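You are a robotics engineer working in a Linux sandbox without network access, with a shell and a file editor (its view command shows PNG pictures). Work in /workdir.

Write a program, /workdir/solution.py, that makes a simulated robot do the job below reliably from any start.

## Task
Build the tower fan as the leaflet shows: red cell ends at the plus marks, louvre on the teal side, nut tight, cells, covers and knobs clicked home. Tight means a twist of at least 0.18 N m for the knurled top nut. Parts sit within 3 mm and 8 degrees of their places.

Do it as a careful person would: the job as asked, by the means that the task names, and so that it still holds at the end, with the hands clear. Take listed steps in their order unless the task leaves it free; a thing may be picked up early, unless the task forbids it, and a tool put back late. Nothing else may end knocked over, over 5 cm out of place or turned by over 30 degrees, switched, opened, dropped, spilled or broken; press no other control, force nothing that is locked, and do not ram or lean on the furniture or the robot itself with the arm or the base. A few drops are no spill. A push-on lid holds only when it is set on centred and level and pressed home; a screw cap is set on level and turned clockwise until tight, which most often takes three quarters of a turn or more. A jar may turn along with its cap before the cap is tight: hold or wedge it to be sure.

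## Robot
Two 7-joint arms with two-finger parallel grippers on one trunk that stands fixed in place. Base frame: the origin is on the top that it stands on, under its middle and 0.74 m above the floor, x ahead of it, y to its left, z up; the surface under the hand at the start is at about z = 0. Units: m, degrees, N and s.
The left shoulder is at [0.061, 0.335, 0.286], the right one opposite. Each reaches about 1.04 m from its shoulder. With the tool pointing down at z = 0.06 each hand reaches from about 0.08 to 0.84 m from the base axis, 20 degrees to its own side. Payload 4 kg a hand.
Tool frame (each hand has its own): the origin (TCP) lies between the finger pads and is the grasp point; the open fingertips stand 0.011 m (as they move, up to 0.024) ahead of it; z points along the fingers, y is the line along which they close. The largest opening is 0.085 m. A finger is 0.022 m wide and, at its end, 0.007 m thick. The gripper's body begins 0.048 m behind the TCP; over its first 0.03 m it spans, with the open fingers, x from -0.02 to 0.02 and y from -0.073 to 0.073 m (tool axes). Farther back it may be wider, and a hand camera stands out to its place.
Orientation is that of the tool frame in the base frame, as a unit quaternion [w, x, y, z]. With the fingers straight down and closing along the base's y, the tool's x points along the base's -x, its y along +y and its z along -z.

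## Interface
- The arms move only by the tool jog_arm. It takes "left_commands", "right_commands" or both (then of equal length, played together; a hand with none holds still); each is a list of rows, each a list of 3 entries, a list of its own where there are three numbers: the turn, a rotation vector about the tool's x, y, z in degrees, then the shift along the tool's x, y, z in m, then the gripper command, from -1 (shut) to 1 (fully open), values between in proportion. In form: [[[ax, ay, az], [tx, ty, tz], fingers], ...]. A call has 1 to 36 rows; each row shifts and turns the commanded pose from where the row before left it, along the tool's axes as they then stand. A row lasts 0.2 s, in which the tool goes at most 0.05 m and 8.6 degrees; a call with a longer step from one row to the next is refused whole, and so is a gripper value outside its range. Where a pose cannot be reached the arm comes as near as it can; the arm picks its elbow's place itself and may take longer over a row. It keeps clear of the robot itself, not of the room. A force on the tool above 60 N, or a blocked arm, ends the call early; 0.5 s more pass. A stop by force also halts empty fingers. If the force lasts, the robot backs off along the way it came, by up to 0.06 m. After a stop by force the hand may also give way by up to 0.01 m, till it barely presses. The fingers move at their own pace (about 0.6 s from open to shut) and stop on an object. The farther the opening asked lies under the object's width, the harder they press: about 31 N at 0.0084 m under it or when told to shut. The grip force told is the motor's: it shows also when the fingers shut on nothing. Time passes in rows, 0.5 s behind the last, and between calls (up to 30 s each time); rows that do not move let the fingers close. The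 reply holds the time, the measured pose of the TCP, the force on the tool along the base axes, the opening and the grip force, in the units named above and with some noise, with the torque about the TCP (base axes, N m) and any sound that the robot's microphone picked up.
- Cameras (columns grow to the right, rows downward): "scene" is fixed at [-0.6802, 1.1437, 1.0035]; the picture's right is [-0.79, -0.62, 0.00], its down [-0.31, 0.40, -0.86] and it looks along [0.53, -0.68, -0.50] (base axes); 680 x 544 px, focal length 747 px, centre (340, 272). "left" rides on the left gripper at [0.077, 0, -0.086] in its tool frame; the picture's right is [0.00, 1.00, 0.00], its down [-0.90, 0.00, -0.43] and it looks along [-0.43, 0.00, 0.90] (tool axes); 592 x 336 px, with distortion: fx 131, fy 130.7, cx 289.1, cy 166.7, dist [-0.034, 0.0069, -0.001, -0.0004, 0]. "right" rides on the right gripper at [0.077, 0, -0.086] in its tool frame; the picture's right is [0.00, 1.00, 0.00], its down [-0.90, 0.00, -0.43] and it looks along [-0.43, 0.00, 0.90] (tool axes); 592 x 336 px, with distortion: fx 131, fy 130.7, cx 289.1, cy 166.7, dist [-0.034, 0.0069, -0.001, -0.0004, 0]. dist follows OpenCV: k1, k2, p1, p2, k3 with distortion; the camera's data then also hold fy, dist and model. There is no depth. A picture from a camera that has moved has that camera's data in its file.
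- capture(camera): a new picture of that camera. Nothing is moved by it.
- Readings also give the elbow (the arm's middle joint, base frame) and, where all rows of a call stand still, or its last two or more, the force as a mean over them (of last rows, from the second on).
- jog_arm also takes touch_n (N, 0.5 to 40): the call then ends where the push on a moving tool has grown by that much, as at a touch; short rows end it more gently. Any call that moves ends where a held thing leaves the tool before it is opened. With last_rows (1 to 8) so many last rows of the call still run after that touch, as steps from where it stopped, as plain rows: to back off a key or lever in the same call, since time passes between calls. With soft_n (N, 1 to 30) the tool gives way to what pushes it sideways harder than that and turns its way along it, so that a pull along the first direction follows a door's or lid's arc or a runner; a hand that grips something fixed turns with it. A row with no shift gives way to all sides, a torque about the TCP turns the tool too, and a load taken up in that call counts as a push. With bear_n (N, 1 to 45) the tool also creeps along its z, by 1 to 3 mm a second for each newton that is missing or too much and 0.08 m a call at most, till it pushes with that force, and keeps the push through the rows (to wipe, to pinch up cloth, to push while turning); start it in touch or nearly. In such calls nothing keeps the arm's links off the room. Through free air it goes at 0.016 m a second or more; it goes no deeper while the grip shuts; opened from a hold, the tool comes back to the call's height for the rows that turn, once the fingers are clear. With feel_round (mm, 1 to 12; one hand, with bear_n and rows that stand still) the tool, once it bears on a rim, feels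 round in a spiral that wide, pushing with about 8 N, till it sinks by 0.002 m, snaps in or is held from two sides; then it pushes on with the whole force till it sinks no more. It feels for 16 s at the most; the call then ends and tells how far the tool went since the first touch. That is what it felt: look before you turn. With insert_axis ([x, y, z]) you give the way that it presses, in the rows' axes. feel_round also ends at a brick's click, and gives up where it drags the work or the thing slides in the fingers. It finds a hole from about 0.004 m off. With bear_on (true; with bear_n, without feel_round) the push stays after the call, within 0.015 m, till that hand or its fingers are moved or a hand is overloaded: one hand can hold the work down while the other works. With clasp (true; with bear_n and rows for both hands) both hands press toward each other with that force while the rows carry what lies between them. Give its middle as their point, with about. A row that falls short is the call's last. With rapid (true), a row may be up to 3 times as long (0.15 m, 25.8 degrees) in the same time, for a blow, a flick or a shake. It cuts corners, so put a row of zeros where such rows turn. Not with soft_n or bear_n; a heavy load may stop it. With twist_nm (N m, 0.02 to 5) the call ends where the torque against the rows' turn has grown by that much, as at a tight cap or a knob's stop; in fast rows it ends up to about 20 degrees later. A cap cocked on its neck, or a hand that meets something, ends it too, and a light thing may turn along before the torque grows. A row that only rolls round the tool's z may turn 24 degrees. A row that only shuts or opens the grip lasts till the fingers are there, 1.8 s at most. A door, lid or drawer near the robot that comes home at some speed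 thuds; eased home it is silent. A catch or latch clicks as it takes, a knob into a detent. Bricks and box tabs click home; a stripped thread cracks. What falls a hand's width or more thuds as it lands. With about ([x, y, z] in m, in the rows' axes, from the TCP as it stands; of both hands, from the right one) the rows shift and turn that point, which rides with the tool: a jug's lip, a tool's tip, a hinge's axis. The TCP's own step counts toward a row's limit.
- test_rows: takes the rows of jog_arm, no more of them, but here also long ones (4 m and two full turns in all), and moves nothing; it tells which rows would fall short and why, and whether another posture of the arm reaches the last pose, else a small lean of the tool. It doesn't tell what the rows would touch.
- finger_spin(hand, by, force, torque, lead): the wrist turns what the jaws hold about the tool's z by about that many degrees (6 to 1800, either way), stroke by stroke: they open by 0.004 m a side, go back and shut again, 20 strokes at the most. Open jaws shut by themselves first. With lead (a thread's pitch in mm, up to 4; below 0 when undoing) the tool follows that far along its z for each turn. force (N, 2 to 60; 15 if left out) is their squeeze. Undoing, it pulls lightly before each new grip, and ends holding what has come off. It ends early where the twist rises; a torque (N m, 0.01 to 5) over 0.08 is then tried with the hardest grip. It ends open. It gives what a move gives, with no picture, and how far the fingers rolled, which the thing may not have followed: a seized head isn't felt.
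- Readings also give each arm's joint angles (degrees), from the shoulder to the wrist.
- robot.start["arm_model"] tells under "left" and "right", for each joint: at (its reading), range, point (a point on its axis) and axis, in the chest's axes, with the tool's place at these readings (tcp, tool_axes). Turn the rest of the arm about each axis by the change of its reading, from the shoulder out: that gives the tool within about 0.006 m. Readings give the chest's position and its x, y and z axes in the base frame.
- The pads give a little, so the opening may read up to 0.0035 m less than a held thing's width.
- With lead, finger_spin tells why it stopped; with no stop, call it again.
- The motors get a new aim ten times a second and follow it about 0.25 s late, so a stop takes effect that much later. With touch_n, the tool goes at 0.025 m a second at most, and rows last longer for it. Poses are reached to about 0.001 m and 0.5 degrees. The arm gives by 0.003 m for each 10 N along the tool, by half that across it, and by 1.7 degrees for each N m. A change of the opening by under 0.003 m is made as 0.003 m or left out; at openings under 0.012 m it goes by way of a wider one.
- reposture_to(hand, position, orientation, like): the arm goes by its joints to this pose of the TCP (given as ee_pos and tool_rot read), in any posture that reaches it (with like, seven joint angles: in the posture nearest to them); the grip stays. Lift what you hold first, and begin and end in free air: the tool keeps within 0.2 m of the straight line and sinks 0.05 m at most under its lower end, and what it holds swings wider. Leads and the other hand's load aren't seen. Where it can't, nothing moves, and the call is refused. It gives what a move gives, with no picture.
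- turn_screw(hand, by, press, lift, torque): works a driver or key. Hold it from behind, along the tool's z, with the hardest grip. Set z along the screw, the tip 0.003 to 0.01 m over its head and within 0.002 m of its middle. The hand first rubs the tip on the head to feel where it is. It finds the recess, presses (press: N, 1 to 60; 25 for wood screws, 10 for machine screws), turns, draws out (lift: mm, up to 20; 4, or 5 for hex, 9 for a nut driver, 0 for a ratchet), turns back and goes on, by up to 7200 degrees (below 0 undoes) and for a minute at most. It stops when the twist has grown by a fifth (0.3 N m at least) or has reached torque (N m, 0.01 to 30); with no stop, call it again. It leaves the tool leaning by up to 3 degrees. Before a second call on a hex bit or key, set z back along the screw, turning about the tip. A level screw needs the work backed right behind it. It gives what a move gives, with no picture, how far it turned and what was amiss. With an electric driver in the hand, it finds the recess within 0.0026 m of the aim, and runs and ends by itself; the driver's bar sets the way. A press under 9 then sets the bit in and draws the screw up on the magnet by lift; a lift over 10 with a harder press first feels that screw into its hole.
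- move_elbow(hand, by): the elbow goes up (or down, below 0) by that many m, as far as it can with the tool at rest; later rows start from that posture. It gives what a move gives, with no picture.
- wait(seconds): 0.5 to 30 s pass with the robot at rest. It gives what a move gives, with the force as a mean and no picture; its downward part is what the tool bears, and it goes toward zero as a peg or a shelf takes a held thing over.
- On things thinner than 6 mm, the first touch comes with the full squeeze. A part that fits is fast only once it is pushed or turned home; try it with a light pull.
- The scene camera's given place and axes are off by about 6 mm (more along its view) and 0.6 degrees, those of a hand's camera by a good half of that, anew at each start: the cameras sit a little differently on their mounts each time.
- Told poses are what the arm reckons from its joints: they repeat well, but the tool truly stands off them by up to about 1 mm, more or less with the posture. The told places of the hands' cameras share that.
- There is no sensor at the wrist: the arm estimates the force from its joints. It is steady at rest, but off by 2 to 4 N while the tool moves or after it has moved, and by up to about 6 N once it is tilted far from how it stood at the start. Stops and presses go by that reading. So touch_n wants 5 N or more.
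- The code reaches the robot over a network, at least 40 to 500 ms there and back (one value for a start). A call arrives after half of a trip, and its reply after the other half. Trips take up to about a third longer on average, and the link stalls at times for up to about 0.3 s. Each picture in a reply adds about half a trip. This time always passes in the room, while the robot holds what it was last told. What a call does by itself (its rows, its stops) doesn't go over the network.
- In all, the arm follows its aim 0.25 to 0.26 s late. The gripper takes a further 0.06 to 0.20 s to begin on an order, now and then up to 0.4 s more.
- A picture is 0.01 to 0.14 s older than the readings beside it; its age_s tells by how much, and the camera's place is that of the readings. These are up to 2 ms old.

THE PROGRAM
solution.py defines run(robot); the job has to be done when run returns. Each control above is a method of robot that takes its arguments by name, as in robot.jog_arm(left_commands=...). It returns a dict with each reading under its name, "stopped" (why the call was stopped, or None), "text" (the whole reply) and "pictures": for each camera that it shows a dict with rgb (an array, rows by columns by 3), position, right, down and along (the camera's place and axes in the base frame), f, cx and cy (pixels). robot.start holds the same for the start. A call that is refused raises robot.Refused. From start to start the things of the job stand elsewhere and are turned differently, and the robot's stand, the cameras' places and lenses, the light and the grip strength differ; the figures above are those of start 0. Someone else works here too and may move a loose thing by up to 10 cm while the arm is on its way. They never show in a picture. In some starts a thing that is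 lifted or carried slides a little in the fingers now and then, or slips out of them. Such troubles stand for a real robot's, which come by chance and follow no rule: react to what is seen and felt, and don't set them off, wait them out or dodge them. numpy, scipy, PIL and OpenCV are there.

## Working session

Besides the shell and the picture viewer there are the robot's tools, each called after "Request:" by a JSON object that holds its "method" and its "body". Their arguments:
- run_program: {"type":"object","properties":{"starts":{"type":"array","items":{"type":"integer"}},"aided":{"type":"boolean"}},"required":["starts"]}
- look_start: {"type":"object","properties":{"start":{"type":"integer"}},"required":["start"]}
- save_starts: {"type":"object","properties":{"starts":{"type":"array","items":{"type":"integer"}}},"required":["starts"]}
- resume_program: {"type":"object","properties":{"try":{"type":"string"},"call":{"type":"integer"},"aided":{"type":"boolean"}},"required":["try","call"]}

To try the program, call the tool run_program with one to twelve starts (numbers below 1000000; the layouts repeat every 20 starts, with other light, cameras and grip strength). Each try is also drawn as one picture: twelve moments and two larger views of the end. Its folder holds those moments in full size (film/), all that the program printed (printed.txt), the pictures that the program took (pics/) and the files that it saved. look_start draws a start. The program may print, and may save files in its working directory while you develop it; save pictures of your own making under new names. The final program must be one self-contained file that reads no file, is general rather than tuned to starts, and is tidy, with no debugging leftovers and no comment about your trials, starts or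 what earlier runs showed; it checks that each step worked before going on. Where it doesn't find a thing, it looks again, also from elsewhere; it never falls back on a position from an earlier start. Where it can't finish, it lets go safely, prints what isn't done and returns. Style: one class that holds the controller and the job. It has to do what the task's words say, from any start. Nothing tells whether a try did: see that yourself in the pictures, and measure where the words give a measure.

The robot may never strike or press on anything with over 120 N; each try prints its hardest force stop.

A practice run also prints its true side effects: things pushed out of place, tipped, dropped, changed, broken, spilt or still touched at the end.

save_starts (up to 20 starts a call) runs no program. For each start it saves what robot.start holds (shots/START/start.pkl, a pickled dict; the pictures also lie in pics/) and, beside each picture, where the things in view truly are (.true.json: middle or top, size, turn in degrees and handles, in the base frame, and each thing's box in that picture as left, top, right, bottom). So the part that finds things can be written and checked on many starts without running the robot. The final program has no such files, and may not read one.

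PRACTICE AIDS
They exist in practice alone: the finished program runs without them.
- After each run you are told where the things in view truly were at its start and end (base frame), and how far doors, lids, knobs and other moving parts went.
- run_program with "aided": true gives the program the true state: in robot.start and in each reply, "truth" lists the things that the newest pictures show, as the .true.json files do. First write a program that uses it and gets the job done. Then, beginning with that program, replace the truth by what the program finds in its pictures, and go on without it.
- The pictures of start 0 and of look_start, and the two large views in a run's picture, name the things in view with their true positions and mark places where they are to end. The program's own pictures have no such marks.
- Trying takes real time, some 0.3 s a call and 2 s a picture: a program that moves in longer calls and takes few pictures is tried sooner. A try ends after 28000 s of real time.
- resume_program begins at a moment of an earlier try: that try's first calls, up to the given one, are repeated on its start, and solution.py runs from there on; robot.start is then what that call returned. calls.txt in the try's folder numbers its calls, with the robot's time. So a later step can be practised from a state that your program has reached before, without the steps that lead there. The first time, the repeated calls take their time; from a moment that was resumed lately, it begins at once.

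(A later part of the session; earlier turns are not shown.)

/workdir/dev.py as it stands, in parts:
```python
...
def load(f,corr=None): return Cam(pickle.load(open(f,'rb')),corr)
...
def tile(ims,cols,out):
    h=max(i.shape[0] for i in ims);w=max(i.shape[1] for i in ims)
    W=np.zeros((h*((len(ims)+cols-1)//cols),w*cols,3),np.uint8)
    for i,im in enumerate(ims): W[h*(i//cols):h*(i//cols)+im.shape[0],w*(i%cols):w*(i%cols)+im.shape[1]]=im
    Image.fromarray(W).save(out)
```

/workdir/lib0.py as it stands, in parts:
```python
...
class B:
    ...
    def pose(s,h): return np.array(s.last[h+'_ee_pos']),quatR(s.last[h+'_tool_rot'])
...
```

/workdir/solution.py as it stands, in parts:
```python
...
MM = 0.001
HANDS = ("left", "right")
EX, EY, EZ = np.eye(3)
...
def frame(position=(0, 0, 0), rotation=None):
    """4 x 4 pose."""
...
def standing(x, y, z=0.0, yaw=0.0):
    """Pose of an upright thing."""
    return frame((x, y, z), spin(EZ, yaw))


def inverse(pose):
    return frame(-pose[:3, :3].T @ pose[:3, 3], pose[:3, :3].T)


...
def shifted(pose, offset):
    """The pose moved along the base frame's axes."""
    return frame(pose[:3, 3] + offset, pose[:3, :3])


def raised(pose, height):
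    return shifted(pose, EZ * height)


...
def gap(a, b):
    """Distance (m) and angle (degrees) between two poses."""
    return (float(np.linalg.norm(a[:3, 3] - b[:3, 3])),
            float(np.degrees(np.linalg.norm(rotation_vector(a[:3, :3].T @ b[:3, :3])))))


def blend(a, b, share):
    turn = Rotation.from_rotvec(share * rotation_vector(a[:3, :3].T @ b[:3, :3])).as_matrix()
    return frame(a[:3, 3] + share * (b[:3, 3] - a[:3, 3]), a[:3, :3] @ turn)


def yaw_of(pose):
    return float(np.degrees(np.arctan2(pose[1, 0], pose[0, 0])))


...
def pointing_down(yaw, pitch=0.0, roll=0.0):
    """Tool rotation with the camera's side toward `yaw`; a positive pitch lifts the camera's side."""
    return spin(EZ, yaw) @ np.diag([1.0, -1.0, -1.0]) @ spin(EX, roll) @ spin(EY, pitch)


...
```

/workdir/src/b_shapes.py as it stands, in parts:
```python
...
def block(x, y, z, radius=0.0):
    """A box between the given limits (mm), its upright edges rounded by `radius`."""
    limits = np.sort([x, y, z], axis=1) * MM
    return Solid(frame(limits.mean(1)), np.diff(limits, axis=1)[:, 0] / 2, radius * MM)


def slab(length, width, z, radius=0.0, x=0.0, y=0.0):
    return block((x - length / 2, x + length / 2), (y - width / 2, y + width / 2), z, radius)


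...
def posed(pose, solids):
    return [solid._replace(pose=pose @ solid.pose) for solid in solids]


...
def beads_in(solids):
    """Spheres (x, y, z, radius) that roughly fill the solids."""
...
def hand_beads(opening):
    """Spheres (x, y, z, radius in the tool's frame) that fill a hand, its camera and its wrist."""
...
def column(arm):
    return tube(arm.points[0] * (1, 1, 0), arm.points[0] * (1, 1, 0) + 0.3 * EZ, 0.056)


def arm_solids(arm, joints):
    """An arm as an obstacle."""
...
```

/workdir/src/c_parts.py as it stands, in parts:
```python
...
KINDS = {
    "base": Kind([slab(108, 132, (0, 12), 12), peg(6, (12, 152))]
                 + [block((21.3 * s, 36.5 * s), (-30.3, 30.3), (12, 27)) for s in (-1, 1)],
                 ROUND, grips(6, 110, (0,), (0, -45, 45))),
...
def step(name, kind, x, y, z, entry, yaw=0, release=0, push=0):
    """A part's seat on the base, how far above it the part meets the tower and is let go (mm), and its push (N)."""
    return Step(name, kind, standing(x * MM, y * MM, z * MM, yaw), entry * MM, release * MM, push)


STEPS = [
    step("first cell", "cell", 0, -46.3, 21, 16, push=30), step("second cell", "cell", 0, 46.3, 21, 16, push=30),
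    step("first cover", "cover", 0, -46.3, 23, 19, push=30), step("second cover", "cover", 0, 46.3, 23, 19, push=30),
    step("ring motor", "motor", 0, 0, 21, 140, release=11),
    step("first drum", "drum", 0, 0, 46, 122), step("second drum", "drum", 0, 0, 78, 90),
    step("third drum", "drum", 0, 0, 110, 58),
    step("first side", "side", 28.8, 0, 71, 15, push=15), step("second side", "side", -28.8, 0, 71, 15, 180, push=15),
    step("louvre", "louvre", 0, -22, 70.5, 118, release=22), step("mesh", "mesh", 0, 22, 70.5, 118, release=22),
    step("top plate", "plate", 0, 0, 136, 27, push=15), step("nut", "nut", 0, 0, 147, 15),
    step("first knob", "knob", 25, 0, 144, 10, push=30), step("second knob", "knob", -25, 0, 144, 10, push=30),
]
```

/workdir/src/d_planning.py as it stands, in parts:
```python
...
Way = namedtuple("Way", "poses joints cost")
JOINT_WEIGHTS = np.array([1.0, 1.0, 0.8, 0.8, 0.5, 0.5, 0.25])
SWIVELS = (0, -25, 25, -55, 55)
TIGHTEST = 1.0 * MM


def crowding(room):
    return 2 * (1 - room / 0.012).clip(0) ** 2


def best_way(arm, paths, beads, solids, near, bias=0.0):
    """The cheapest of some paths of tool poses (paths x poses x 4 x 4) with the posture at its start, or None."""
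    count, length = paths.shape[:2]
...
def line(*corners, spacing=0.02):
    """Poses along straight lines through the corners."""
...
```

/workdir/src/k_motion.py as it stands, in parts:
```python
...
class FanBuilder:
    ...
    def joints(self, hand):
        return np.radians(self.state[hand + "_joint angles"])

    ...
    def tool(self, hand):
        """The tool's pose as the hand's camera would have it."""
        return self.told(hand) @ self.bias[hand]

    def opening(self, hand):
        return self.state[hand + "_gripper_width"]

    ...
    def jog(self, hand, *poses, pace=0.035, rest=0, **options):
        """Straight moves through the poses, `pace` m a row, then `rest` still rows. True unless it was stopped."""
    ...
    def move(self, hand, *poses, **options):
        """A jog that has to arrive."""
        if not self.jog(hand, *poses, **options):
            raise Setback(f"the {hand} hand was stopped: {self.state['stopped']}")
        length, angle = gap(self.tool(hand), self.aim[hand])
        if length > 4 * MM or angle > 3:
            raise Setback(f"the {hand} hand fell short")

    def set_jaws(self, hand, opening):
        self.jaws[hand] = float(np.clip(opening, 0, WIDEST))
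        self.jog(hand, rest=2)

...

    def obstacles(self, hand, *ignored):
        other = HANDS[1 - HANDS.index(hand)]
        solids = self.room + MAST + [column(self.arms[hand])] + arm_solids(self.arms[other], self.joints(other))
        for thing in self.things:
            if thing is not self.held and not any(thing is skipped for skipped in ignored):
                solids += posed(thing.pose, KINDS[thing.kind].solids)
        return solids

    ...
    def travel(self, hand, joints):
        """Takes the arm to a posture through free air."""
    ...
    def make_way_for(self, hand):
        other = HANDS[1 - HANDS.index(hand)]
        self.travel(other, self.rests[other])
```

```bash
cd /workdir && cat > src/l_plan.py <<'E'

    # ------------------------------------------------------------ choosing grips

    def put_way(self, hand, part, in_hand, width, goals, solids, near):
        """The best way down to one of the goals for a part that is held as `in_hand` tells."""
        kind = KINDS[part.kind]
        bottom = beads_in(posed(goals[0], kind.solids))[:, 2].min()
        lift = 0.05 if part.kind == "base" else max(CARRY_HEIGHT - bottom, 0.04)
        paths = [line(raised(goal, lift), goal, spacing=0.03) @ turn @ inverse(in_hand)
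                 for goal in goals for turn in kind.turns]
        return best_way(self.arms[hand], np.array(paths), hand_beads(loosened(width)), solids, near)

    def take_way(self, hand, part, grip, solids, near):
        """The best way to a grip: from afar to the hovering place, and from there straight down."""
        paths = []
        for turn in KINDS[part.kind].turns:
            at = part.pose @ turn @ grip.pose
            hover = raised(at, HOVER)
            paths.append([shifted(hover, 0.04 * EZ - 0.03 * at[:3, 2]), hover, blend(hover, at, 0.5), at])
        beads = hand_beads(min(grip.width + 16 * MM, WIDEST))
        return best_way(self.arms[hand], np.array(paths), beads, solids, near)

    def plan(self, part, goals):
        """The hand, grip and way that take a part up so that it can be put at one of the goals, or None."""
        best = None
        solids = {hand: self.obstacles(hand, part, resting=True) for hand in HANDS}
        for grip, hand in itertools.product(sorted(KINDS[part.kind].grips, key=lambda g: g.cost), HANDS):
            if best and grip.cost >= best.cost:
                break
            put = self.put_way(hand, part, inverse(grip.pose), grip.width, goals, solids[hand], self.rests[hand])
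            take = put and self.take_way(hand, part, grip, solids[hand], put.joints)
            if take and (not best or grip.cost + take.cost + put.cost < best.cost):
                best = Plan(hand, grip, take, grip.cost + take.cost + put.cost)
        return best
E
python - <<'E'
s=open('/workdir/src/k_motion.py').read()
s=s.replace('''    def obstacles(self, hand, *ignored):
        other = HANDS[1 - HANDS.index(hand)]
        solids = self.room + MAST + [column(self.arms[hand])] + arm_solids(self.arms[other], self.joints(other))
''','''    def obstacles(self, hand, *ignored, resting=False):
        """What an arm must keep clear of, with the other arm where it is or at rest."""
        other = HANDS[1 - HANDS.index(hand)]
        solids = self.room + MAST + [column(self.arms[hand])]
        solids += arm_solids(self.arms[other], self.rests[other] if resting else self.joints(other))
''')
open('/workdir/src/k_motion.py','w').write(s)
s=open('/workdir/src/d_planning.py').read()
s=s.replace('''TIGHTEST = 1.0 * MM
''','''TIGHTEST = 1.0 * MM
HOVER = 0.045
CARRY_HEIGHT = 0.185


def loosened(width):
    """The opening that lets go of a part."""
    return max(width + 6 * MM, 13 * MM)
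''').replace('''JOINT_WEIGHTS =''','''Plan = namedtuple("Plan", "hand grip way cost")
JOINT_WEIGHTS =''')
open('/workdir/src/d_planning.py','w').write(s)
E
mkdir -p tails && cat > build.sh <<'E'
#!/bin/bash
cd /workdir; cat src/[a-y]_*.py ${1:-src/z_run.py} > solution.py; python -m py_compile solution.py
E
chmod +x build.sh
cat > tails/common.py <<'E'

import pickle, time, os, sys
NAMES={'tower base':'base','ring motor':'motor','top plate':'plate','impeller drum':'drum','grooved side':'side','slatted louvre':'louvre','intake mesh':'mesh','knurled top nut':'nut','tower cell':'cell','cell cover':'cover','fluted knob':'knob'}
def R(a,n=1,k=1000): return (np.asarray(a)*k).round(n).tolist()
def short(t):
    import re
    return re.sub(r'\s+',' ',' '.join(l for l in t.split('\n') if not re.match(r'(left|right)_|chest|clock',l)))[:400]
class Logged(FanBuilder):
    calls=0; verbose=False; shots=0
    def order(self, control, **a):
        self.calls+=1
        r=FanBuilder.order(self,control,**a)
        h=a.get('hand') or ('left' if 'left_commands' in a else 'right')
        if self.verbose or r['stopped']:
            print('  #',self.calls,control,{k:v for k,v in a.items() if 'commands' not in k and k not in('like','orientation','position','insert_axis')},R(r[h+'_ee_pos']),'F',r[h+'_contact_force'],'w',r[h+'_gripper_width'],'|',short(r['text']))
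        return r
    def snap(self,cam,tag=''):
        self.calls+=1; r=self.robot.capture(camera=cam); d=dict(r['pictures'][cam])
        d.update(truth=r.get('truth'),read={k:v for k,v in self.state.items() if k not in('pictures','truth','arm_model')},hand=cam,tag=tag,
                 things=[dict(vars(t)) for t in self.things],held=self.held and dict(vars(self.held)),mount=self.mounts.get(cam),arms={h:tuple(a) for h,a in self.arms.items()})
        pickle.dump(d,open(f'cap_{self.calls:04d}_{tag}.pkl','wb'))
        return r
E
cat > tails/x1.py <<'E'
class Dev(Logged):
    def absorb(self,truth):
        used=set()
        truth=truth['things'] if isinstance(truth,dict) else truth
        for t in truth:
            if t['name'] not in NAMES: continue
            k=NAMES[t['name']]; c=t['centre']; P=standing(c[0],c[1],c[2]-(0.076 if k=='base' else 0),t['yaw'])
            same=[u for u in self.things if u.kind==k and id(u) not in used]
            same.sort(key=lambda u:gap(u.pose,P)[0])
            full=sum(u.kind==k for u in self.things)>={'cell':2,'cover':2,'drum':3,'side':2,'knob':2}.get(k,1)
            if same and (gap(same[0].pose,P)[0]<0.015 or full): u=same[0]
            else: u=SimpleNamespace(kind=k,done=False); self.things.append(u)
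            u.pose=P; u.truth=t; used.add(id(u))
        self.base=[u for u in self.things if u.kind=='base'][0]
    def see(self,hand,tag):
        if self.held: self.held.pose=self.tool(self.held.hand)@self.held.in_hand
        self.absorb(self.snap(hand,tag)['truth'])
    def survey(self):
        for hand,sg in zip(HANDS,(1,-1)):
            T=self.tool(hand); T[0,3]=min(T[0,3],0.40); T[2,3]=0.36; self.move(hand,T)
        for hand,sg in zip(HANDS,(1,-1)):
            self.make_way_for(hand)
            for x,y in ((0.36,0.42),(0.36,0.08),(0.17,0.12),(0.12,0.58)):
                paths=np.array([[frame((x,sg*y,0.28),pointing_down(180+d))] for d in (0,-20,20,-45,45)])
                w=best_way(self.arms[hand],paths,hand_beads(WIDEST),self.obstacles(hand),self.joints(hand),np.array([0,.3,.3,1,1]))
                self.travel(hand,w.joints); self.jog(hand,rest=1); self.see(hand,'survey')
        f=max(0.43,max(t.pose[0,3] for t in self.things)+0.06)*1000
        self.room=[TABLE,block((f,900),(-900,900),(0,185)),block((f+50,900),(-900,900),(0,290))]
    def take(self,part,goals):
        for _ in range(3):
            plan=self.plan(part,goals); hand=plan.hand; old=part.pose
            print('plan',part.kind,hand,round(np.degrees(np.arcsin(plan.grip.pose[2,0]))),round(plan.cost,2))
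            self.make_way_for(hand); self.travel(hand,plan.way.joints)
            self.jaws[hand]=min(plan.grip.width+0.016,WIDEST)
            self.move(hand,plan.way.poses[1],rest=3); self.see(hand,'take_'+part.kind)
            if gap(old,part.pose)[0]<0.005: break
            print('moved'); self.move(hand,plan.way.poses[0])
        self.move(hand,plan.way.poses[-1],touch_n=12,rest=1)
        self.set_jaws(hand,0); print('width',self.opening(hand),plan.grip.width)
        part.hand=hand; part.in_hand=inverse(plan.grip.pose); part.width=plan.grip.width; self.held=part
        self.move(hand,plan.way.poses[1],plan.way.poses[0])
        return hand
    def let_go(self,hand,way):
        part=self.held; self.set_jaws(hand,loosened(part.width)); self.held=None
        part.pose=self.tool(hand)@part.in_hand
        self.move(hand,raised(self.aim[hand],0.03),pace=0.01)
        self.move(hand,raised(self.aim[hand],way.poses[0][2,3]-self.aim[hand][2,3]),rest=2)
    def report(self,part):
        t=part.truth; b=self.base.pose; print('   TRUTH',part.kind,R((inverse(b)@part.pose)[:3,3]),'yaw',t['yaw']-self.base.truth['yaw'],'tilt',t['tilt'],t['foot_top_z'],'base',self.base.truth['centre'],self.base.truth['yaw'])
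    def move_base(self,goal):
        hand=self.take(self.base,[goal]); b=self.base
        w=self.put_way(hand,b,b.in_hand,b.width,[goal],self.obstacles(hand),self.joints(hand))
        self.move(hand,w.poses[0]); self.move(hand,raised(w.poses[-1],0.006)); self.jog(hand,raised(w.poses[-1],-0.002),pace=0.002,touch_n=8)
        self.let_go(hand,w); self.see(hand,'base'); self.report(b)
    def put(self,sp):
        part=self.held; hand=part.hand
        goal=raised(self.base.pose@sp.seat,sp.release)
        w=self.put_way(hand,part,part.in_hand,part.width,[goal],self.obstacles(hand),self.joints(hand))
        self.travel(hand,w.joints); end=w.poses[-1]
        self.move(hand,raised(end,sp.entry-sp.release+0.006),rest=3); self.see(hand,'put_'+sp.kind); self.report(part)
        d=(self.base.pose@sp.seat)[:3,3]-part.pose[:3,3]; d[2]=0; print('   shift',R(d))
        end=shifted(end,d); self.move(hand,shifted(self.aim[hand],d),rest=1)
        self.verbose=True
        down=(-end[2,:3]).tolist()
        ok=self.jog(hand,raised(end,0.001),touch_n=8,pace=0.004)
        left=self.tool(hand)[2,3]-end[2,3]; print('   left',R(left))
        if left>0.004 and sp.kind not in('cell','cover'):
            self.jog(hand,rest=2,bear_n=12,feel_round=4,insert_axis=down)
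            print('   left',R(self.tool(hand)[2,3]-end[2,3]))
            self.jog(hand,raised(self.aim[hand],end[2,3]-self.aim[hand][2,3]),touch_n=10,pace=0.004)
            print('   left',R(self.tool(hand)[2,3]-end[2,3]))
        if sp.push:
            self.jog(hand,raised(self.aim[hand],end[2,3]-self.aim[hand][2,3]-0.012),touch_n=sp.push,pace=0.001)
            print('   left',R(self.tool(hand)[2,3]-end[2,3]))
            self.jog(hand,raised(self.aim[hand],0.001),rest=2)
        if sp.kind=='nut':
            self.order('finger_spin',hand=hand,by=1080,force=20,torque=0.25,lead=1.0); self.aim[hand]=self.tool(hand)
        self.let_go(hand,w); self.verbose=False
        part.done=True; self.see(hand,'after_'+sp.kind); self.report(part)
    def save(self,tag):
        pickle.dump({k:v for k,v in vars(self).items() if k in('bias','aim','jaws','mounts','calls')}|dict(things=[dict(vars(t)) for t in self.things],room=[tuple(s) for s in self.room],held=self.held and [t is self.held for t in self.things].index(True)),open(f'state_{tag}.pkl','wb'))
        print('== state',tag,'call',self.calls,'clock',self.state['clock'])
def run(robot):
    s=Dev(robot); s.absorb(robot.start['truth']); s.survey()
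    s.move_base(standing(0.26,0.0,0,yaw_of(s.base.pose)) if 0 else shifted(s.base.pose,np.array([0.06,-0.02,0])))
    for i,sp in enumerate(STEPS):
        s.save(i); print('=====',sp.name)
        part=[t for t in s.things if t.kind==sp.kind and not t.done][0]
        s.take(part,[raised(s.base.pose@sp.seat,sp.release)]); s.put(sp)
E
cat tails/common.py tails/x1.py > /tmp/t.py && ./build.sh /tmp/t.py
```

```text
(no output)
```

Request:
{"method": "run_program", "body": {"starts": [15], "aided": true}}

```text
start 15: the program crashed; ended at 466 s after 225 calls; force stops 0; side effects: none; picture: runs/007_start15/film.png
truly, at the start (base frame, m): tower base middle [0.202, -0.027, 0.076], turned -96.0 degrees; ring motor middle [0.261, 0.423, 0.009], turned -168.0 degrees; impeller drum middle [0.066, 0.14, 0.016], turned -33.0 degrees; impeller drum middle [0.42, 0.093, 0.016], turned 82.0 degrees; impeller drum middle [0.342, 0.344, 0.016], turned 164.0 degrees; grooved side middle [0.312, -0.171, 0.065], turned 120.0 degrees; grooved side middle [0.337, -0.215, 0.065], turned -60.0 degrees; slatted louvre middle [0.358, -0.296, 0.065], turned -60.0 degrees; intake mesh middle [0.4, -0.272, 0.065], turned -60.0 degrees; knurled top nut middle [0.234, -0.214, 0.01], turned -102.0 degrees; tower cell middle [0.332, 0.11, 0.009], turned 8.0 degrees; cell cover middle [0.224, 0.199, 0.011], turned -19.0 degrees; fluted knob middle [0.259, -0.388, 0.007], turned 55.0 degrees; tower cell middle [0.311, 0.177, 0.009], turned -79.0 degrees; cell cover middle [0.196, 0.328, 0.011], turned -107.0 degrees; fluted knob middle [0.174, -0.347, 0.007], turned 79.0 degrees
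truly, at the end (base frame, m): tower base middle [0.261, -0.046, 0.076], turned -111.0 degrees; ring motor middle [0.262, -0.046, 0.023], turned -93.0 degrees; top plate middle [0.059, -0.452, 0.011], turned 85.0 degrees; impeller drum middle [0.261, -0.046, 0.048], turned -21.0 degrees; impeller drum middle [0.261, -0.046, 0.08], turned 69.0 degrees; impeller drum middle [0.261, -0.046, 0.112], turned -111.0 degrees; grooved side middle [0.251, -0.073, 0.073], turned -111.0 degrees; grooved side middle [0.271, -0.019, 0.073], turned 69.0 degrees; slatted louvre middle [0.358, -0.296, 0.065], turned -60.0 degrees; intake mesh middle [0.4, -0.272, 0.065], turned -60.0 degrees; knurled top nut middle [0.234, -0.214, 0.01], turned -102.0 degrees; cell cover middle [0.218, -0.03, 0.025], turned 69.0 degrees; fluted knob middle [0.259, -0.388, 0.007], turned 55.0 degrees; cell cover middle [0.304, -0.062, 0.025], turned 69.0 degrees; fluted knob middle [0.174, -0.347, 0.007], turned 79.0 degrees; tower fan leaflet middle [0.577, 0.016, 0.133], turned -86.0 degrees
[249.6, -73.0, 124.6] F [0.1, 1.2, 0.0] w 0.0602 | right joints allow a turn about the tool's z of: [250.0, -240.0]
  # 205 jog_arm {} [249.2, -73.9, 154.6] F [-0.2, 0.3, 0.1] w 0.0602 | right joints allow a turn about the tool's z of: [250.0, -240.0]
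  # 206 jog_arm {} [249.4, -74.1, 291.2] F [0.7, 0.5, -0.4] w 0.0602 | right joints allow a turn about the tool's z of: [190.0, -160.0]
   TRUTH side [28.8, 0.3, 73.0] yaw 0.0 tilt 0 [0.014, 0.132] base [0.261, -0.046, 0.076] -111.0
== state 9 call 207 clock 433.2
===== second side
plan side right 0 0.28
width 0.0541 0.054
   TRUTH side [-29.1, 0.6, 92.0] yaw 179.0 tilt 0 [0.033, 0.152] base [0.261, -0.046, 0.076] -111.0
   shift [-0.7, -0.1, 0.0]
  # 219 jog_arm {'touch_n': 8} [270.7, -19.1, 123.4] F [0.8, 0.0, 4.0] w 0.0541 | right joints allow a turn about the tool's z of: [240.0, -230.0]
   left 2.0
  # 220 jog_arm {'touch_n': 15} [271.5, -18.6, 123.1] F [0.6, 0.2, 2.4] w 0.0541 | right joints allow a turn about the tool's z of: [240.0, -230.0] stopped in row 9 (right hand): the force on the tool changed by as much as was asked; the commanded pose now lies on the row's line, as far along as the tool got
   left 1.7
  # 221 jog_arm {} [270.9, -19.0, 124.0] F [1.5, 2.8, 0.0] w 0.0541 | right joints allow a turn about the tool's z of: [240.0, -230.0]
  # 222 jog_arm {} [270.6, -19.1, 123.8] F [0.8, 0.9, 0.7] w 0.0602 | right joints allow a turn about the tool's z of: [240.0, -230.0]
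  # 223 jog_arm {} [270.5, -19.3, 154.1] F [0.2, 0.8, -1.6] w 0.0602 | right joints allow a turn about the tool's z of: [240.0, -230.0]
  # 224 jog_arm {} [270.4, -19.1, 290.9] F [0.1, -0.2, -0.3] w 0.0602 | right joints allow a turn about the tool's z of: [190.0, -170.0]
   TRUTH side [-28.8, -0.3, 73.0] yaw 180.0 tilt 0 [0.014, 0.132] base [0.261, -0.046, 0.076] -111.0
== state 10 call 225 clock 465.9
===== louvre
Traceback (most recent call last):
  File "solution.py", line 754, in run
    s.take(part,[raised(s.base.pose@sp.seat,sp.release)]); s.put(sp)
    ~~~~~~^^^^^^^^^^^^^^^^^^^^^^^^^^^^^^^^^^^^^^^^^^^^^^^
  File "solution.py", line 696, in take
    plan=self.plan(part,goals); hand=plan.hand; old=part.pose
                                     ^^^^^^^^^
AttributeError: 'NoneType' object has no attribute 'hand'
```

```bash
cd /workdir; sed 's/\(left\|right\) joints allow a turn about the tool.s z of: \[[^]]*\]//; s/stopped in row [0-9]* ([a-z]* hand): the force on the tool changed by as much as was asked; the commanded pose now lies on the row.s line, as far along as the tool got/TOUCH/' runs/007_start15/printed.txt | grep -v "jog_arm {} .*| *$" | head -110 | cut -c1-260
```

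```text
plan base right 0 0.22
width 0.0058 0.006
   TRUTH base [0.0, 0.0, 0.0] yaw 0.0 tilt 0 [0.0, 0.152] base [0.262, -0.047, 0.076] -111.0
== state 0 call 45 clock 133.5
===== first cell
plan cell right -30 2.57
width 0.0179 0.018000000000000002
   TRUTH cell [-0.5, -46.2, 42.0] yaw 0.0 tilt 1 [0.033, 0.051] base [0.262, -0.047, 0.076] -111.0
   shift [-0.2, -0.4, 0.0]
  # 59 jog_arm {'touch_n': 8} [222.1, -24.5, 47.3] F [3.3, -0.3, -3.8] w 0.0179 |  heard: snap TOUCH
   left 6.7
  # 60 jog_arm {'touch_n': 30} [220.5, -23.9, 43.1] F [1.6, -0.1, 2.6] w 0.0179 |  TOUCH
   left 2.5
   TRUTH cell [0.5, -45.9, 23.0] yaw 0.0 tilt 0 [0.014, 0.033] base [0.261, -0.046, 0.076] -111.0
== state 1 call 65 clock 167.0
===== second cell
plan cell left -36 2.7
width 0.0179 0.018000000000000002
   TRUTH cell [0.1, 47.2, 43.0] yaw 0.0 tilt 0 [0.034, 0.052] base [0.261, -0.046, 0.076] -111.0
   shift [-0.8, 0.4, 0.0]
  # 77 jog_arm {'touch_n': 8} [300.6, -70.4, 45.9] F [-1.7, -0.6, -2.3] w 0.0179 |  TOUCH
   left 5.7
  # 78 jog_arm {'touch_n': 30} [301.0, -70.6, 42.1] F [-2.5, 5.8, 26.6] w 0.0179 |  heard: snap
   left 1.9
   TRUTH cell [0.5, 46.2, 23.0] yaw 0.0 tilt 0 [0.014, 0.032] base [0.261, -0.046, 0.076] -111.0
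== state 2 call 83 clock 201.7
===== first cover
plan cover right -36 1.34
width 0.0291 0.029
   TRUTH cover [-0.5, -46.2, 47.0] yaw 180.0 tilt 0 [0.036, 0.058] base [0.261, -0.046, 0.076] -111.0
   shift [-0.2, -0.4, 0.0]
  # 96 jog_arm {'touch_n': 8} [220.9, -22.6, 46.8] F [1.5, 0.6, 2.1] w 0.0291 |  TOUCH
   left 4.1
  # 97 jog_arm {'touch_n': 30} [220.9, -22.4, 45.1] F [1.7, 0.9, 0.9] w 0.0291 |  heard: snap TOUCH
   left 2.4
   TRUTH cover [-0.5, -46.2, 25.0] yaw 180.0 tilt 0 [0.014, 0.036] base [0.261, -0.046, 0.076] -111.0
== state 3 call 102 clock 237.8
===== second cover
plan cover right -36 1.72
width 0.0291 0.029
   TRUTH cover [-1.8, 46.5, 47.0] yaw 180.0 tilt 0 [0.036, 0.057] base [0.261, -0.046, 0.076] -111.0
   shift [-0.8, -1.6, 0.0]
  # 114 jog_arm {'touch_n': 8} [306.4, -56.8, 46.7] F [1.2, 1.0, 2.7] w 0.0291 |  TOUCH
   left 4.0
  # 115 jog_arm {'touch_n': 30} [306.3, -56.5, 45.3] F [1.6, 1.6, 1.8] w 0.0291 |  heard: snap TOUCH
   left 2.6
   TRUTH cover [-0.5, 45.9, 25.0] yaw 180.0 tilt 0 [0.014, 0.036] base [0.261, -0.046, 0.076] -111.0
== state 4 call 120 clock 272.9
===== ring motor
plan motor right -35 2.02
width 0.0397 0.04
   TRUTH motor [-1.3, 0.6, 166.0] yaw 14.0 tilt 0 [0.156, 0.175] base [0.261, -0.046, 0.076] -111.0
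   shift [-1.0, -1.0, 0.0]
  # 133 jog_arm {'touch_n': 8} [268.1, -45.5, 53.3] F [-3.2, 0.9, 1.6] w 0.0397 | 
   left 0.4
   TRUTH motor [-0.4, 0.9, 23.0] yaw 18.0 tilt 0 [0.014, 0.032] base [0.261, -0.046, 0.076] -111.0
== state 5 call 137 clock 307.3
===== first drum
plan drum right -35 0.98
width 0.0384 0.039
   TRUTH drum [0.0, 0.0, 174.0] yaw 90.0 tilt 0 [0.158, 0.19] base [0.261, -0.046, 0.076] -111.0
   shift [0.0, 0.0, 0.0]
  # 150 jog_arm {'touch_n': 8} [268.6, -44.6, 63.0] F [0.3, -0.1, 2.2] w 0.0384 |  TOUCH
   left 2.0
   TRUTH drum [0.0, 0.0, 48.0] yaw 90.0 tilt 0 [0.032, 0.064] base [0.261, -0.046, 0.076] -111.0
== state 6 call 154 clock 336.0
===== second drum
plan drum left -35 0.96
width 0.0384 0.039
   TRUTH drum [0.0, 0.0, 174.0] yaw 180.0 tilt 0 [0.158, 0.19] base [0.261, -0.046, 0.076] -111.0
   shift [0.0, 0.0, 0.0]
  # 168 jog_arm {'touch_n': 8} [256.9, -52.2, 94.7] F [1.8, 2.9, 5.6] w 0.0384 | 
   left 1.7
   TRUTH drum [0.0, 0.0, 80.0] yaw 180.0 tilt 0 [0.064, 0.096] base [0.261, -0.046, 0.076] -111.0
== state 7 call 172 clock 368.9
===== third drum
plan drum left -35 0.95
width 0.0387 0.039
   TRUTH drum [-1.3, 0.6, 174.0] yaw 0.0 tilt 0 [0.157, 0.19] base [0.261, -0.046, 0.076] -111.0
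   shift [-1.0, -1.0, 0.0]
  # 185 jog_arm {'touch_n': 8} [267.3, -44.1, 127.7] F [1.0, 0.4, 5.1] w 0.0387 |  TOUCH
   left 2.7
   TRUTH drum [0.0, 0.0, 112.0] yaw 0.0 tilt 0 [0.096, 0.128] base [0.261, -0.046, 0.076] -111.0
== state 8 call 189 clock 396.8
===== first side
plan side right 0 0.26
width 0.0541 0.054
   TRUTH side [27.5, 0.9, 92.0] yaw 0.0 tilt 1 [0.033, 0.152] base [0.261, -0.046, 0.076] -111.0
   shift [-1.3, -0.9, 0.0]
  # 201 jog_arm {'touch_n': 8} [249.5, -74.0, 123.6] F [0.7, 0.6, 1.6] w 0.0541 |  TOUCH
   left 2.2
  # 202 jog_arm {'touch_n': 15} [249.8, -73.4, 123.6] F [0.5, 0.8, 1.4] w 0.0541 |  TOUCH
   left 2.2
   TRUTH side [28.8, 0.3, 73.0] yaw 0.0 tilt 0 [0.014, 0.132] base [0.261, -0.046, 0.076] -111.0
== state 9 call 207 clock 433.2
===== second side
plan side right 0 0.28
width 0.0541 0.054
   TRUTH side [-29.1, 0.6, 92.0] yaw 179.0 tilt 0 [0.033, 0.152] base [0.261, -0.046, 0.076] -111.0
   shift [-0.7, -0.1, 0.0]
  # 219 jog_arm {'touch_n': 8} [270.7, -19.1, 123.4] F [0.8, 0.0, 4.0] w 0.0541 | 
   left 2.0
  # 220 jog_arm {'touch_n': 15} [271.5, -18.6, 123.1] F [0.6, 0.2, 2.4] w 0.0541 |  TOUCH
   left 1.7
   TRUTH side [-28.8, -0.3, 73.0] yaw 180.0 tilt 0 [0.014, 0.132] base [0.261, -0.046, 0.076] -111.0
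== state 10 call 225 clock 465.9
===== louvre
Traceback (most recent call last):
```

```bash
cd /workdir && python - <<'E'
s=open('src/c_parts.py').read()
for a,b in (('46.3, 21,','46.3, 23,'),):
    pass
i=s.index('STEPS = [')
s=s[:i]+'''STEPS = [
    step("first cell", "cell", 0, -46.2, 23, 14, push=30), step("second cell", "cell", 0, 46.2, 23, 14, push=30),
    step("first cover", "cover", 0, -46.2, 25, 19, push=30), step("second cover", "cover", 0, 46.2, 25, 19, push=30),
    step("ring motor", "motor", 0, 0, 23, 138, release=10),
    step("first drum", "drum", 0, 0, 48, 120), step("second drum", "drum", 0, 0, 80, 88),
    step("third drum", "drum", 0, 0, 112, 56),
    step("first side", "side", 28.8, 0, 73, 13, push=15), step("second side", "side", -28.8, 0, 73, 13, 180, push=15),
    step("louvre", "louvre", 0, -22, 72.5, 118, release=24), step("mesh", "mesh", 0, 22, 72.5, 118, release=24),
    step("top plate", "plate", 0, 0, 138, 27, push=15), step("nut", "nut", 0, 0, 149, 15),
    step("first knob", "knob", 25, 0, 146, 10, push=30), step("second knob", "knob", -25, 0, 146, 10, push=30),
]
'''
s=s.replace('slab(108, 132, (0, 12), 12), peg(6, (12, 152))','slab(108, 132, (0, 14), 12), peg(6, (14, 152))').replace('(12, 27)','(14, 27)')
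open('src/c_parts.py','w').write(s)
s=open('tails/x1.py').read()
s=s[:s.index('def run(robot)')]+'''    def restore(self,f):
        d=pickle.load(open(f,'rb')); self.__dict__.update(d); self.things=[SimpleNamespace(**t) for t in d['things']]
        self.room=[Solid(*r) for r in d['room']]; self.held=None if d['held'] is None else self.things[d['held']]
        self.base=[u for u in self.things if u.kind=='base'][0]
def run(robot):
    st=pickle.load(open('/workdir/shots/15/start.pkl','rb')); robot.start.setdefault('arm_model',st['arm_model'])
    s=Dev(robot); s.restore('/workdir/runs/007_start15/state_10.pkl')
    for i,sp in list(enumerate(STEPS))[10:]:
        s.save(i); print('=====',sp.name)
        part=[t for t in s.things if t.kind==sp.kind and not t.done][0]
        s.take(part,[raised(s.base.pose@sp.seat,sp.release)]); s.put(sp)
'''
open('tails/x1.py','w').write(s)
s=open('tails/common.py').read()
s=s.replace("    return re.sub(r'\\s+',' ',","    t=re.sub(r'(left|right) joints allow a turn.*','',t); t=re.sub(r'stopped in row.*the force on the tool changed by as much as was asked.*','TOUCH',t)\n    return re.sub(r'\\s+',' ',")
open('tails/common.py','w').write(s)
E
cat tails/common.py tails/x1.py > /tmp/t.py && ./build.sh /tmp/t.py; tail -2 runs/007_start15/calls.txt
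```

```text
224 465.9 s jog_arm
225 465.9 s capture
```

Request:
{"method": "resume_program", "body": {"try": "007_start15", "call": 225, "aided": true}}

```text
start 15: the program ran to its end; ended at 768 s after 116 calls; force stops 0; side effects: none; picture: runs/008_start15/film.png
truly, at the start (base frame, m): tower base middle [0.202, -0.027, 0.076], turned -96.0 degrees; ring motor middle [0.261, 0.423, 0.009], turned -168.0 degrees; impeller drum middle [0.066, 0.14, 0.016], turned -33.0 degrees; impeller drum middle [0.42, 0.093, 0.016], turned 82.0 degrees; impeller drum middle [0.342, 0.344, 0.016], turned 164.0 degrees; grooved side middle [0.312, -0.171, 0.065], turned 120.0 degrees; grooved side middle [0.337, -0.215, 0.065], turned -60.0 degrees; slatted louvre middle [0.358, -0.296, 0.065], turned -60.0 degrees; intake mesh middle [0.4, -0.272, 0.065], turned -60.0 degrees; knurled top nut middle [0.234, -0.214, 0.01], turned -102.0 degrees; tower cell middle [0.332, 0.11, 0.009], turned 8.0 degrees; cell cover middle [0.224, 0.199, 0.011], turned -19.0 degrees; fluted knob middle [0.259, -0.388, 0.007], turned 55.0 degrees; tower cell middle [0.311, 0.177, 0.009], turned -79.0 degrees; cell cover middle [0.196, 0.328, 0.011], turned -107.0 degrees; fluted knob middle [0.174, -0.347, 0.007], turned 79.0 degrees
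truly, at the end (base frame, m): tower base middle [0.262, -0.045, 0.076], turned -108.0 degrees; top plate middle [0.262, -0.046, 0.137], turned -108.0 degrees; grooved side middle [0.253, -0.073, 0.073], turned -108.0 degrees; grooved side middle [0.271, -0.018, 0.073], turned 72.0 degrees; slatted louvre middle [0.24, -0.038, 0.073], turned -108.0 degrees; intake mesh middle [0.315, -0.063, 0.05], turned 66.0 degrees; knurled top nut middle [0.262, -0.045, 0.153], turned 87.0 degrees; cell cover middle [0.218, -0.031, 0.025], turned 72.0 degrees; fluted knob middle [0.253, -0.07, 0.147], turned -154.0 degrees; cell cover middle [0.305, -0.06, 0.025], turned 72.0 degrees; fluted knob middle [0.27, -0.021, 0.147], turned -93.0 degrees; slotted block middle [0.349, -0.237, 0.012], turned -61.0 degrees; tower fan leaflet middle [0.577, 0.016, 0.133], turned -86.0 degrees; carton of covers middle [0.599, -0.515, 0.055], turned -88.0 degrees; carton of louvres middle [0.593, -0.325, 0.085], turned -89.0 degrees
 # 296 jog_arm {'touch_n': 8} [261.1, -45.8, 180.2] F [0.4, 0.5, 2.6] w 0.0253 |  TOUCH
   left 7.1
  # 297 jog_arm {'bear_n': 12, 'feel_round': 4} [261.6, -44.3, 179.0] F [-1.5, -3.6, 8.3] w 0.0253 |  the left tool went since the first touch: [0.0004, 0.0018, -0.0011]
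   left 5.9
  # 298 jog_arm {'touch_n': 10} [261.1, -45.0, 178.5] F [-1.1, 0.9, 2.2] w 0.0253 |  TOUCH
   left 5.4
  # 299 finger_spin {'hand': 'left', 'by': 1080, 'force': 20, 'torque': 0.25, 'lead': 1.0} [261.5, -45.6, 176.5] F [2.1, 0.0, 2.4] w 0.0381 | fingers rolled: 900.0 strokes: 6
  # 300 jog_arm {} [261.5, -45.5, 176.4] F [2.1, 0.0, 2.5] w 0.0314 | 
  # 301 jog_arm {} [261.7, -46.2, 206.4] F [1.5, 0.0, -0.8] w 0.0314 | 
  # 302 jog_arm {} [261.6, -46.0, 213.0] F [1.1, 1.0, -0.3] w 0.0314 | 
   TRUTH nut [0.0, 0.0, 153.0] yaw 195.0 tilt 0 [0.143, 0.163] base [0.262, -0.045, 0.076] -108.0
== state 14 call 303 clock 695.7
===== first knob
plan knob left 12 1.92
width 0.0157 0.016
   TRUTH knob [24.0, 0.4, 163.0] yaw -45.0 tilt 3 [0.156, 0.171] base [0.262, -0.045, 0.076] -108.0
   shift [-0.7, -0.8, 0.0]
  # 316 jog_arm {'touch_n': 8} [252.3, -72.7, 169.6] F [1.2, 0.1, 4.7] w 0.0157 | 
   left 1.4
  # 317 jog_arm {'touch_n': 30} [252.7, -74.2, 167.6] F [-1.3, 1.5, 23.9] w 0.0157 |  heard: snap
   left -0.6
  # 318 jog_arm {} [252.7, -74.2, 167.6] F [0.1, 1.3, 22.0] w 0.0157 | 
  # 319 jog_arm {} [252.5, -74.2, 167.6] F [1.6, -0.1, 2.3] w 0.0224 | 
  # 320 jog_arm {} [252.6, -72.4, 187.3] F [1.2, 0.5, -0.2] w 0.0224 | 
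  # 321 jog_arm {} [252.5, -72.6, 209.3] F [1.9, 1.7, -0.2] w 0.0224 | 
   TRUTH knob [26.2, 0.1, 147.0] yaw -45.0 tilt 0 [0.14, 0.154] base [0.262, -0.045, 0.076] -108.0
== state 15 call 322 clock 734.6
===== second knob
plan knob left -12 1.91
width 0.0157 0.016
   TRUTH knob [-25.2, -0.1, 162.0] yaw 187.0 tilt 0 [0.0, 0.014] base [0.262, -0.045, 0.076] -108.0
   shift [0.0, -0.2, 0.0]
  # 335 jog_arm {'touch_n': 8} [268.7, -24.2, 169.1] F [0.9, -0.7, 2.7] w 0.0157 | 
   left 0.9
  # 336 jog_arm {'touch_n': 30} [268.8, -25.3, 167.8] F [-1.3, 3.9, 25.7] w 0.0157 |  heard: snap
   left -0.4
  # 337 jog_arm {} [268.9, -25.3, 167.8] F [-1.2, 3.8, 25.6] w 0.0157 | 
  # 338 jog_arm {} [268.6, -25.3, 167.9] F [0.4, 0.7, 2.8] w 0.0224 | 
  # 339 jog_arm {} [268.5, -24.2, 186.8] F [0.5, -0.3, 0.6] w 0.0224 | 
  # 340 jog_arm {} [268.9, -24.1, 209.5] F [1.3, -0.9, -1.6] w 0.0224 | 
   TRUTH knob [-23.8, 0.3, 145.7] yaw 187.0 tilt 0 [0.0, 0.014] base [0.262, -0.045, 0.076] -108.0
```

```bash
cd /workdir; grep -v "jog_arm {} .*| *$" runs/008_start15/printed.txt | head -52 | cut -c1-300
```

```text
== state 10 call 225 clock 465.9
===== louvre
plan louvre right -12 1.13
width 0.0547 0.055
   TRUTH louvre [0.1, -22.5, 197.0] yaw 0.0 tilt 3 [0.138, 0.255] base [0.261, -0.046, 0.076] -111.0
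   shift [0.5, -0.1, 0.0]
  # 238 jog_arm {'touch_n': 8} [243.4, -38.8, 250.7] F [1.4, 1.3, 2.1] w 0.0547 |  TOUCH
   left 94.1
  # 239 jog_arm {'bear_n': 12, 'feel_round': 4} [243.1, -36.6, 169.9] F [0.7, 0.6, 0.7] w 0.0547 |  the right tool went since the first touch: [-0.0002, 0.0017, -0.0805]
   left 13.3
  # 240 jog_arm {'touch_n': 10} [243.0, -36.7, 157.2] F [-1.6, -0.4, 2.1] w 0.0547 | 
   left 0.6
   TRUTH louvre [0.1, -22.5, 73.0] yaw 0.0 tilt 0 [0.014, 0.131] base [0.261, -0.046, 0.076] -111.0
== state 11 call 244 clock 504.8
===== mesh
plan mesh right -12 1.13
width 0.0547 0.055
   TRUTH mesh [-0.4, 23.4, 196.0] yaw 180.0 tilt 3 [0.137, 0.255] base [0.261, -0.046, 0.076] -111.0
   shift [-1.5, 0.1, 0.0]
  # 256 jog_arm {'touch_n': 8} [281.7, -54.5, 251.3] F [0.8, 0.4, 0.9] w 0.0547 |  TOUCH
   left 94.7
  # 257 jog_arm {'bear_n': 12, 'feel_round': 4} [280.9, -53.7, 251.2] F [1.9, -0.2, 6.6] w 0.0547 |  the right tool went since the first touch: [-0.0014, -0.0002, -0.0002]
   left 94.6
  # 258 jog_arm {'touch_n': 10} [281.6, -53.1, 250.8] F [1.4, 0.4, 0.9] w 0.0547 |  TOUCH
   left 94.2
  # 259 jog_arm {} [280.8, -54.2, 251.0] F [1.5, 1.4, 0.9] w 0.0608 |  heard: thud
   TRUTH mesh [-0.9, 55.4, 52.0] yaw 177.0 tilt 29 [0.0, 0.104] base [0.261, -0.046, 0.076] -111.0
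== state 12 call 262 clock 550.1
===== top plate
plan plate right -36 1.35
width 0.0579 0.058
   TRUTH plate [0.9, 0.4, 172.0] yaw 0.0 tilt 0 [0.161, 0.183] base [0.261, -0.046, 0.076] -111.0
   shift [0.0, 1.0, 0.0]
  # 276 jog_arm {'touch_n': 8} [262.9, -39.7, 152.8] F [1.6, 0.4, 1.1] w 0.0579 | 
   left 0.5
  # 277 jog_arm {'touch_n': 15} [262.8, -39.7, 150.5] F [1.9, 0.2, 1.2] w 0.0579 |  TOUCH
   left -1.8
   TRUTH plate [0.0, 0.0, 137.0] yaw 0.0 tilt 0 [0.126, 0.148] base [0.261, -0.046, 0.076] -111.0
== state 13 call 282 clock 587.2
===== nut
plan nut left 0 0.28
width 0.0253 0.025
   TRUTH nut [0.0, 0.0, 170.0] yaw 15.0 tilt 0 [0.16, 0.18] base [0.261, -0.046, 0.076] -111.0
   shift [0.0, 0.0, 0.0]
  # 296 jog_arm {'touch_n': 8} [261.1, -45.8, 180.2] F [0.4, 0.5, 2.6] w 0.0253 |  TOUCH
   left 7.1
  # 297 jog_arm {'bear_n': 12, 'feel_round': 4} [261.6, -44.3, 179.0] F [-1.5, -3.6, 8.3] w 0.0253 |  the left tool went since the first touch: [0.0004, 0.0018, -0.0011]
   left 5.9
  # 298 jog_arm {'touch_n': 10} [261.1, -45.0, 178.5] F [-1.1, 0.9, 2.2] w 0.0253 |  TOUCH
   left 5.4
  # 299 finger_spin {'hand': 'left', 'by': 1080, 'force': 20, 'torque': 0.25, 'lead': 1.0} [261.5, -45.6, 176.5] F [2.1, 0.0, 2.4] w 0.0381 | fingers rolled: 900.0 strokes: 6
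   TRUTH nut [0.0, 0.0, 153.0] yaw 195.0 tilt 0 [0.143, 0.163] base [0.262, -0.045, 0.076] -108.0
```

View /workdir/runs/008_start15/film.png

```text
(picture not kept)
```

```bash
cd /workdir && ls runs/007_start15 | tr '\n' ' '; ls runs/008_start15 | tr '\n' ' '; grep -c reposture runs/008_start15/calls.txt; tail -1 runs/008_start15/calls.txt; python - <<'E'
from dev import *
fs=sorted(glob.glob('runs/007_start15/cap*survey.pkl'))
tile([load(f).rgb[:230] for f in fs],2,'v/a.png')
E
```

```text
calls.txt cap_0006_survey.pkl cap_0009_survey.pkl cap_0012_survey.pkl cap_0016_survey.pkl cap_0020_survey.pkl cap_0023_survey.pkl cap_0026_survey.pkl cap_0030_survey.pkl cap_0035_take_base.pkl cap_0045_base.pkl cap_0050_take_cell.pkl cap_0057_put_cell.pkl cap_0065_after_cell.pkl cap_0069_take_cell.pkl cap_0075_put_cell.pkl cap_0083_after_cell.pkl cap_0088_take_cover.pkl cap_0094_put_cover.pkl cap_0102_after_cover.pkl cap_0106_take_cover.pkl cap_0112_put_cover.pkl cap_0120_after_cover.pkl cap_0124_take_motor.pkl cap_0131_put_motor.pkl cap_0137_after_motor.pkl cap_0141_take_drum.pkl cap_0148_put_drum.pkl cap_0154_after_drum.pkl cap_0159_take_drum.pkl cap_0166_put_drum.pkl cap_0172_after_drum.pkl cap_0176_take_drum.pkl cap_0183_put_drum.pkl cap_0189_after_drum.pkl cap_0193_take_side.pkl cap_0199_put_side.pkl cap_0207_after_side.pkl cap_0211_take_side.pkl cap_0217_put_side.pkl cap_0225_after_side.pkl film film.png pics printed.txt solution.py state_0.pkl state_1.pkl state_10.pkl state_2.pkl state_3.pkl state_4.pkl state_5.pkl state_6.pkl state_7.pkl state_8.pkl state_9.pkl calls.txt cap_0229_take_louvre.pkl cap_0236_put_louvre.pkl cap_0244_after_louvre.pkl cap_0248_take_mesh.pkl cap_0254_put_mesh.pkl cap_0262_after_mesh.pkl cap_0267_take_plate.pkl cap_0274_put_plate.pkl cap_0282_after_plate.pkl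 cap_0287_take_nut.pkl cap_0294_put_nut.pkl cap_0303_after_nut.pkl cap_0308_take_knob.pkl cap_0314_put_knob.pkl cap_0322_after_knob.pkl cap_0326_take_knob.pkl cap_0333_put_knob.pkl cap_0341_after_knob.pkl film film.png pics printed.txt solution.py state_10.pkl state_11.pkl state_12.pkl state_13.pkl state_14.pkl state_15.pkl 78
341 768.1 s capture
```

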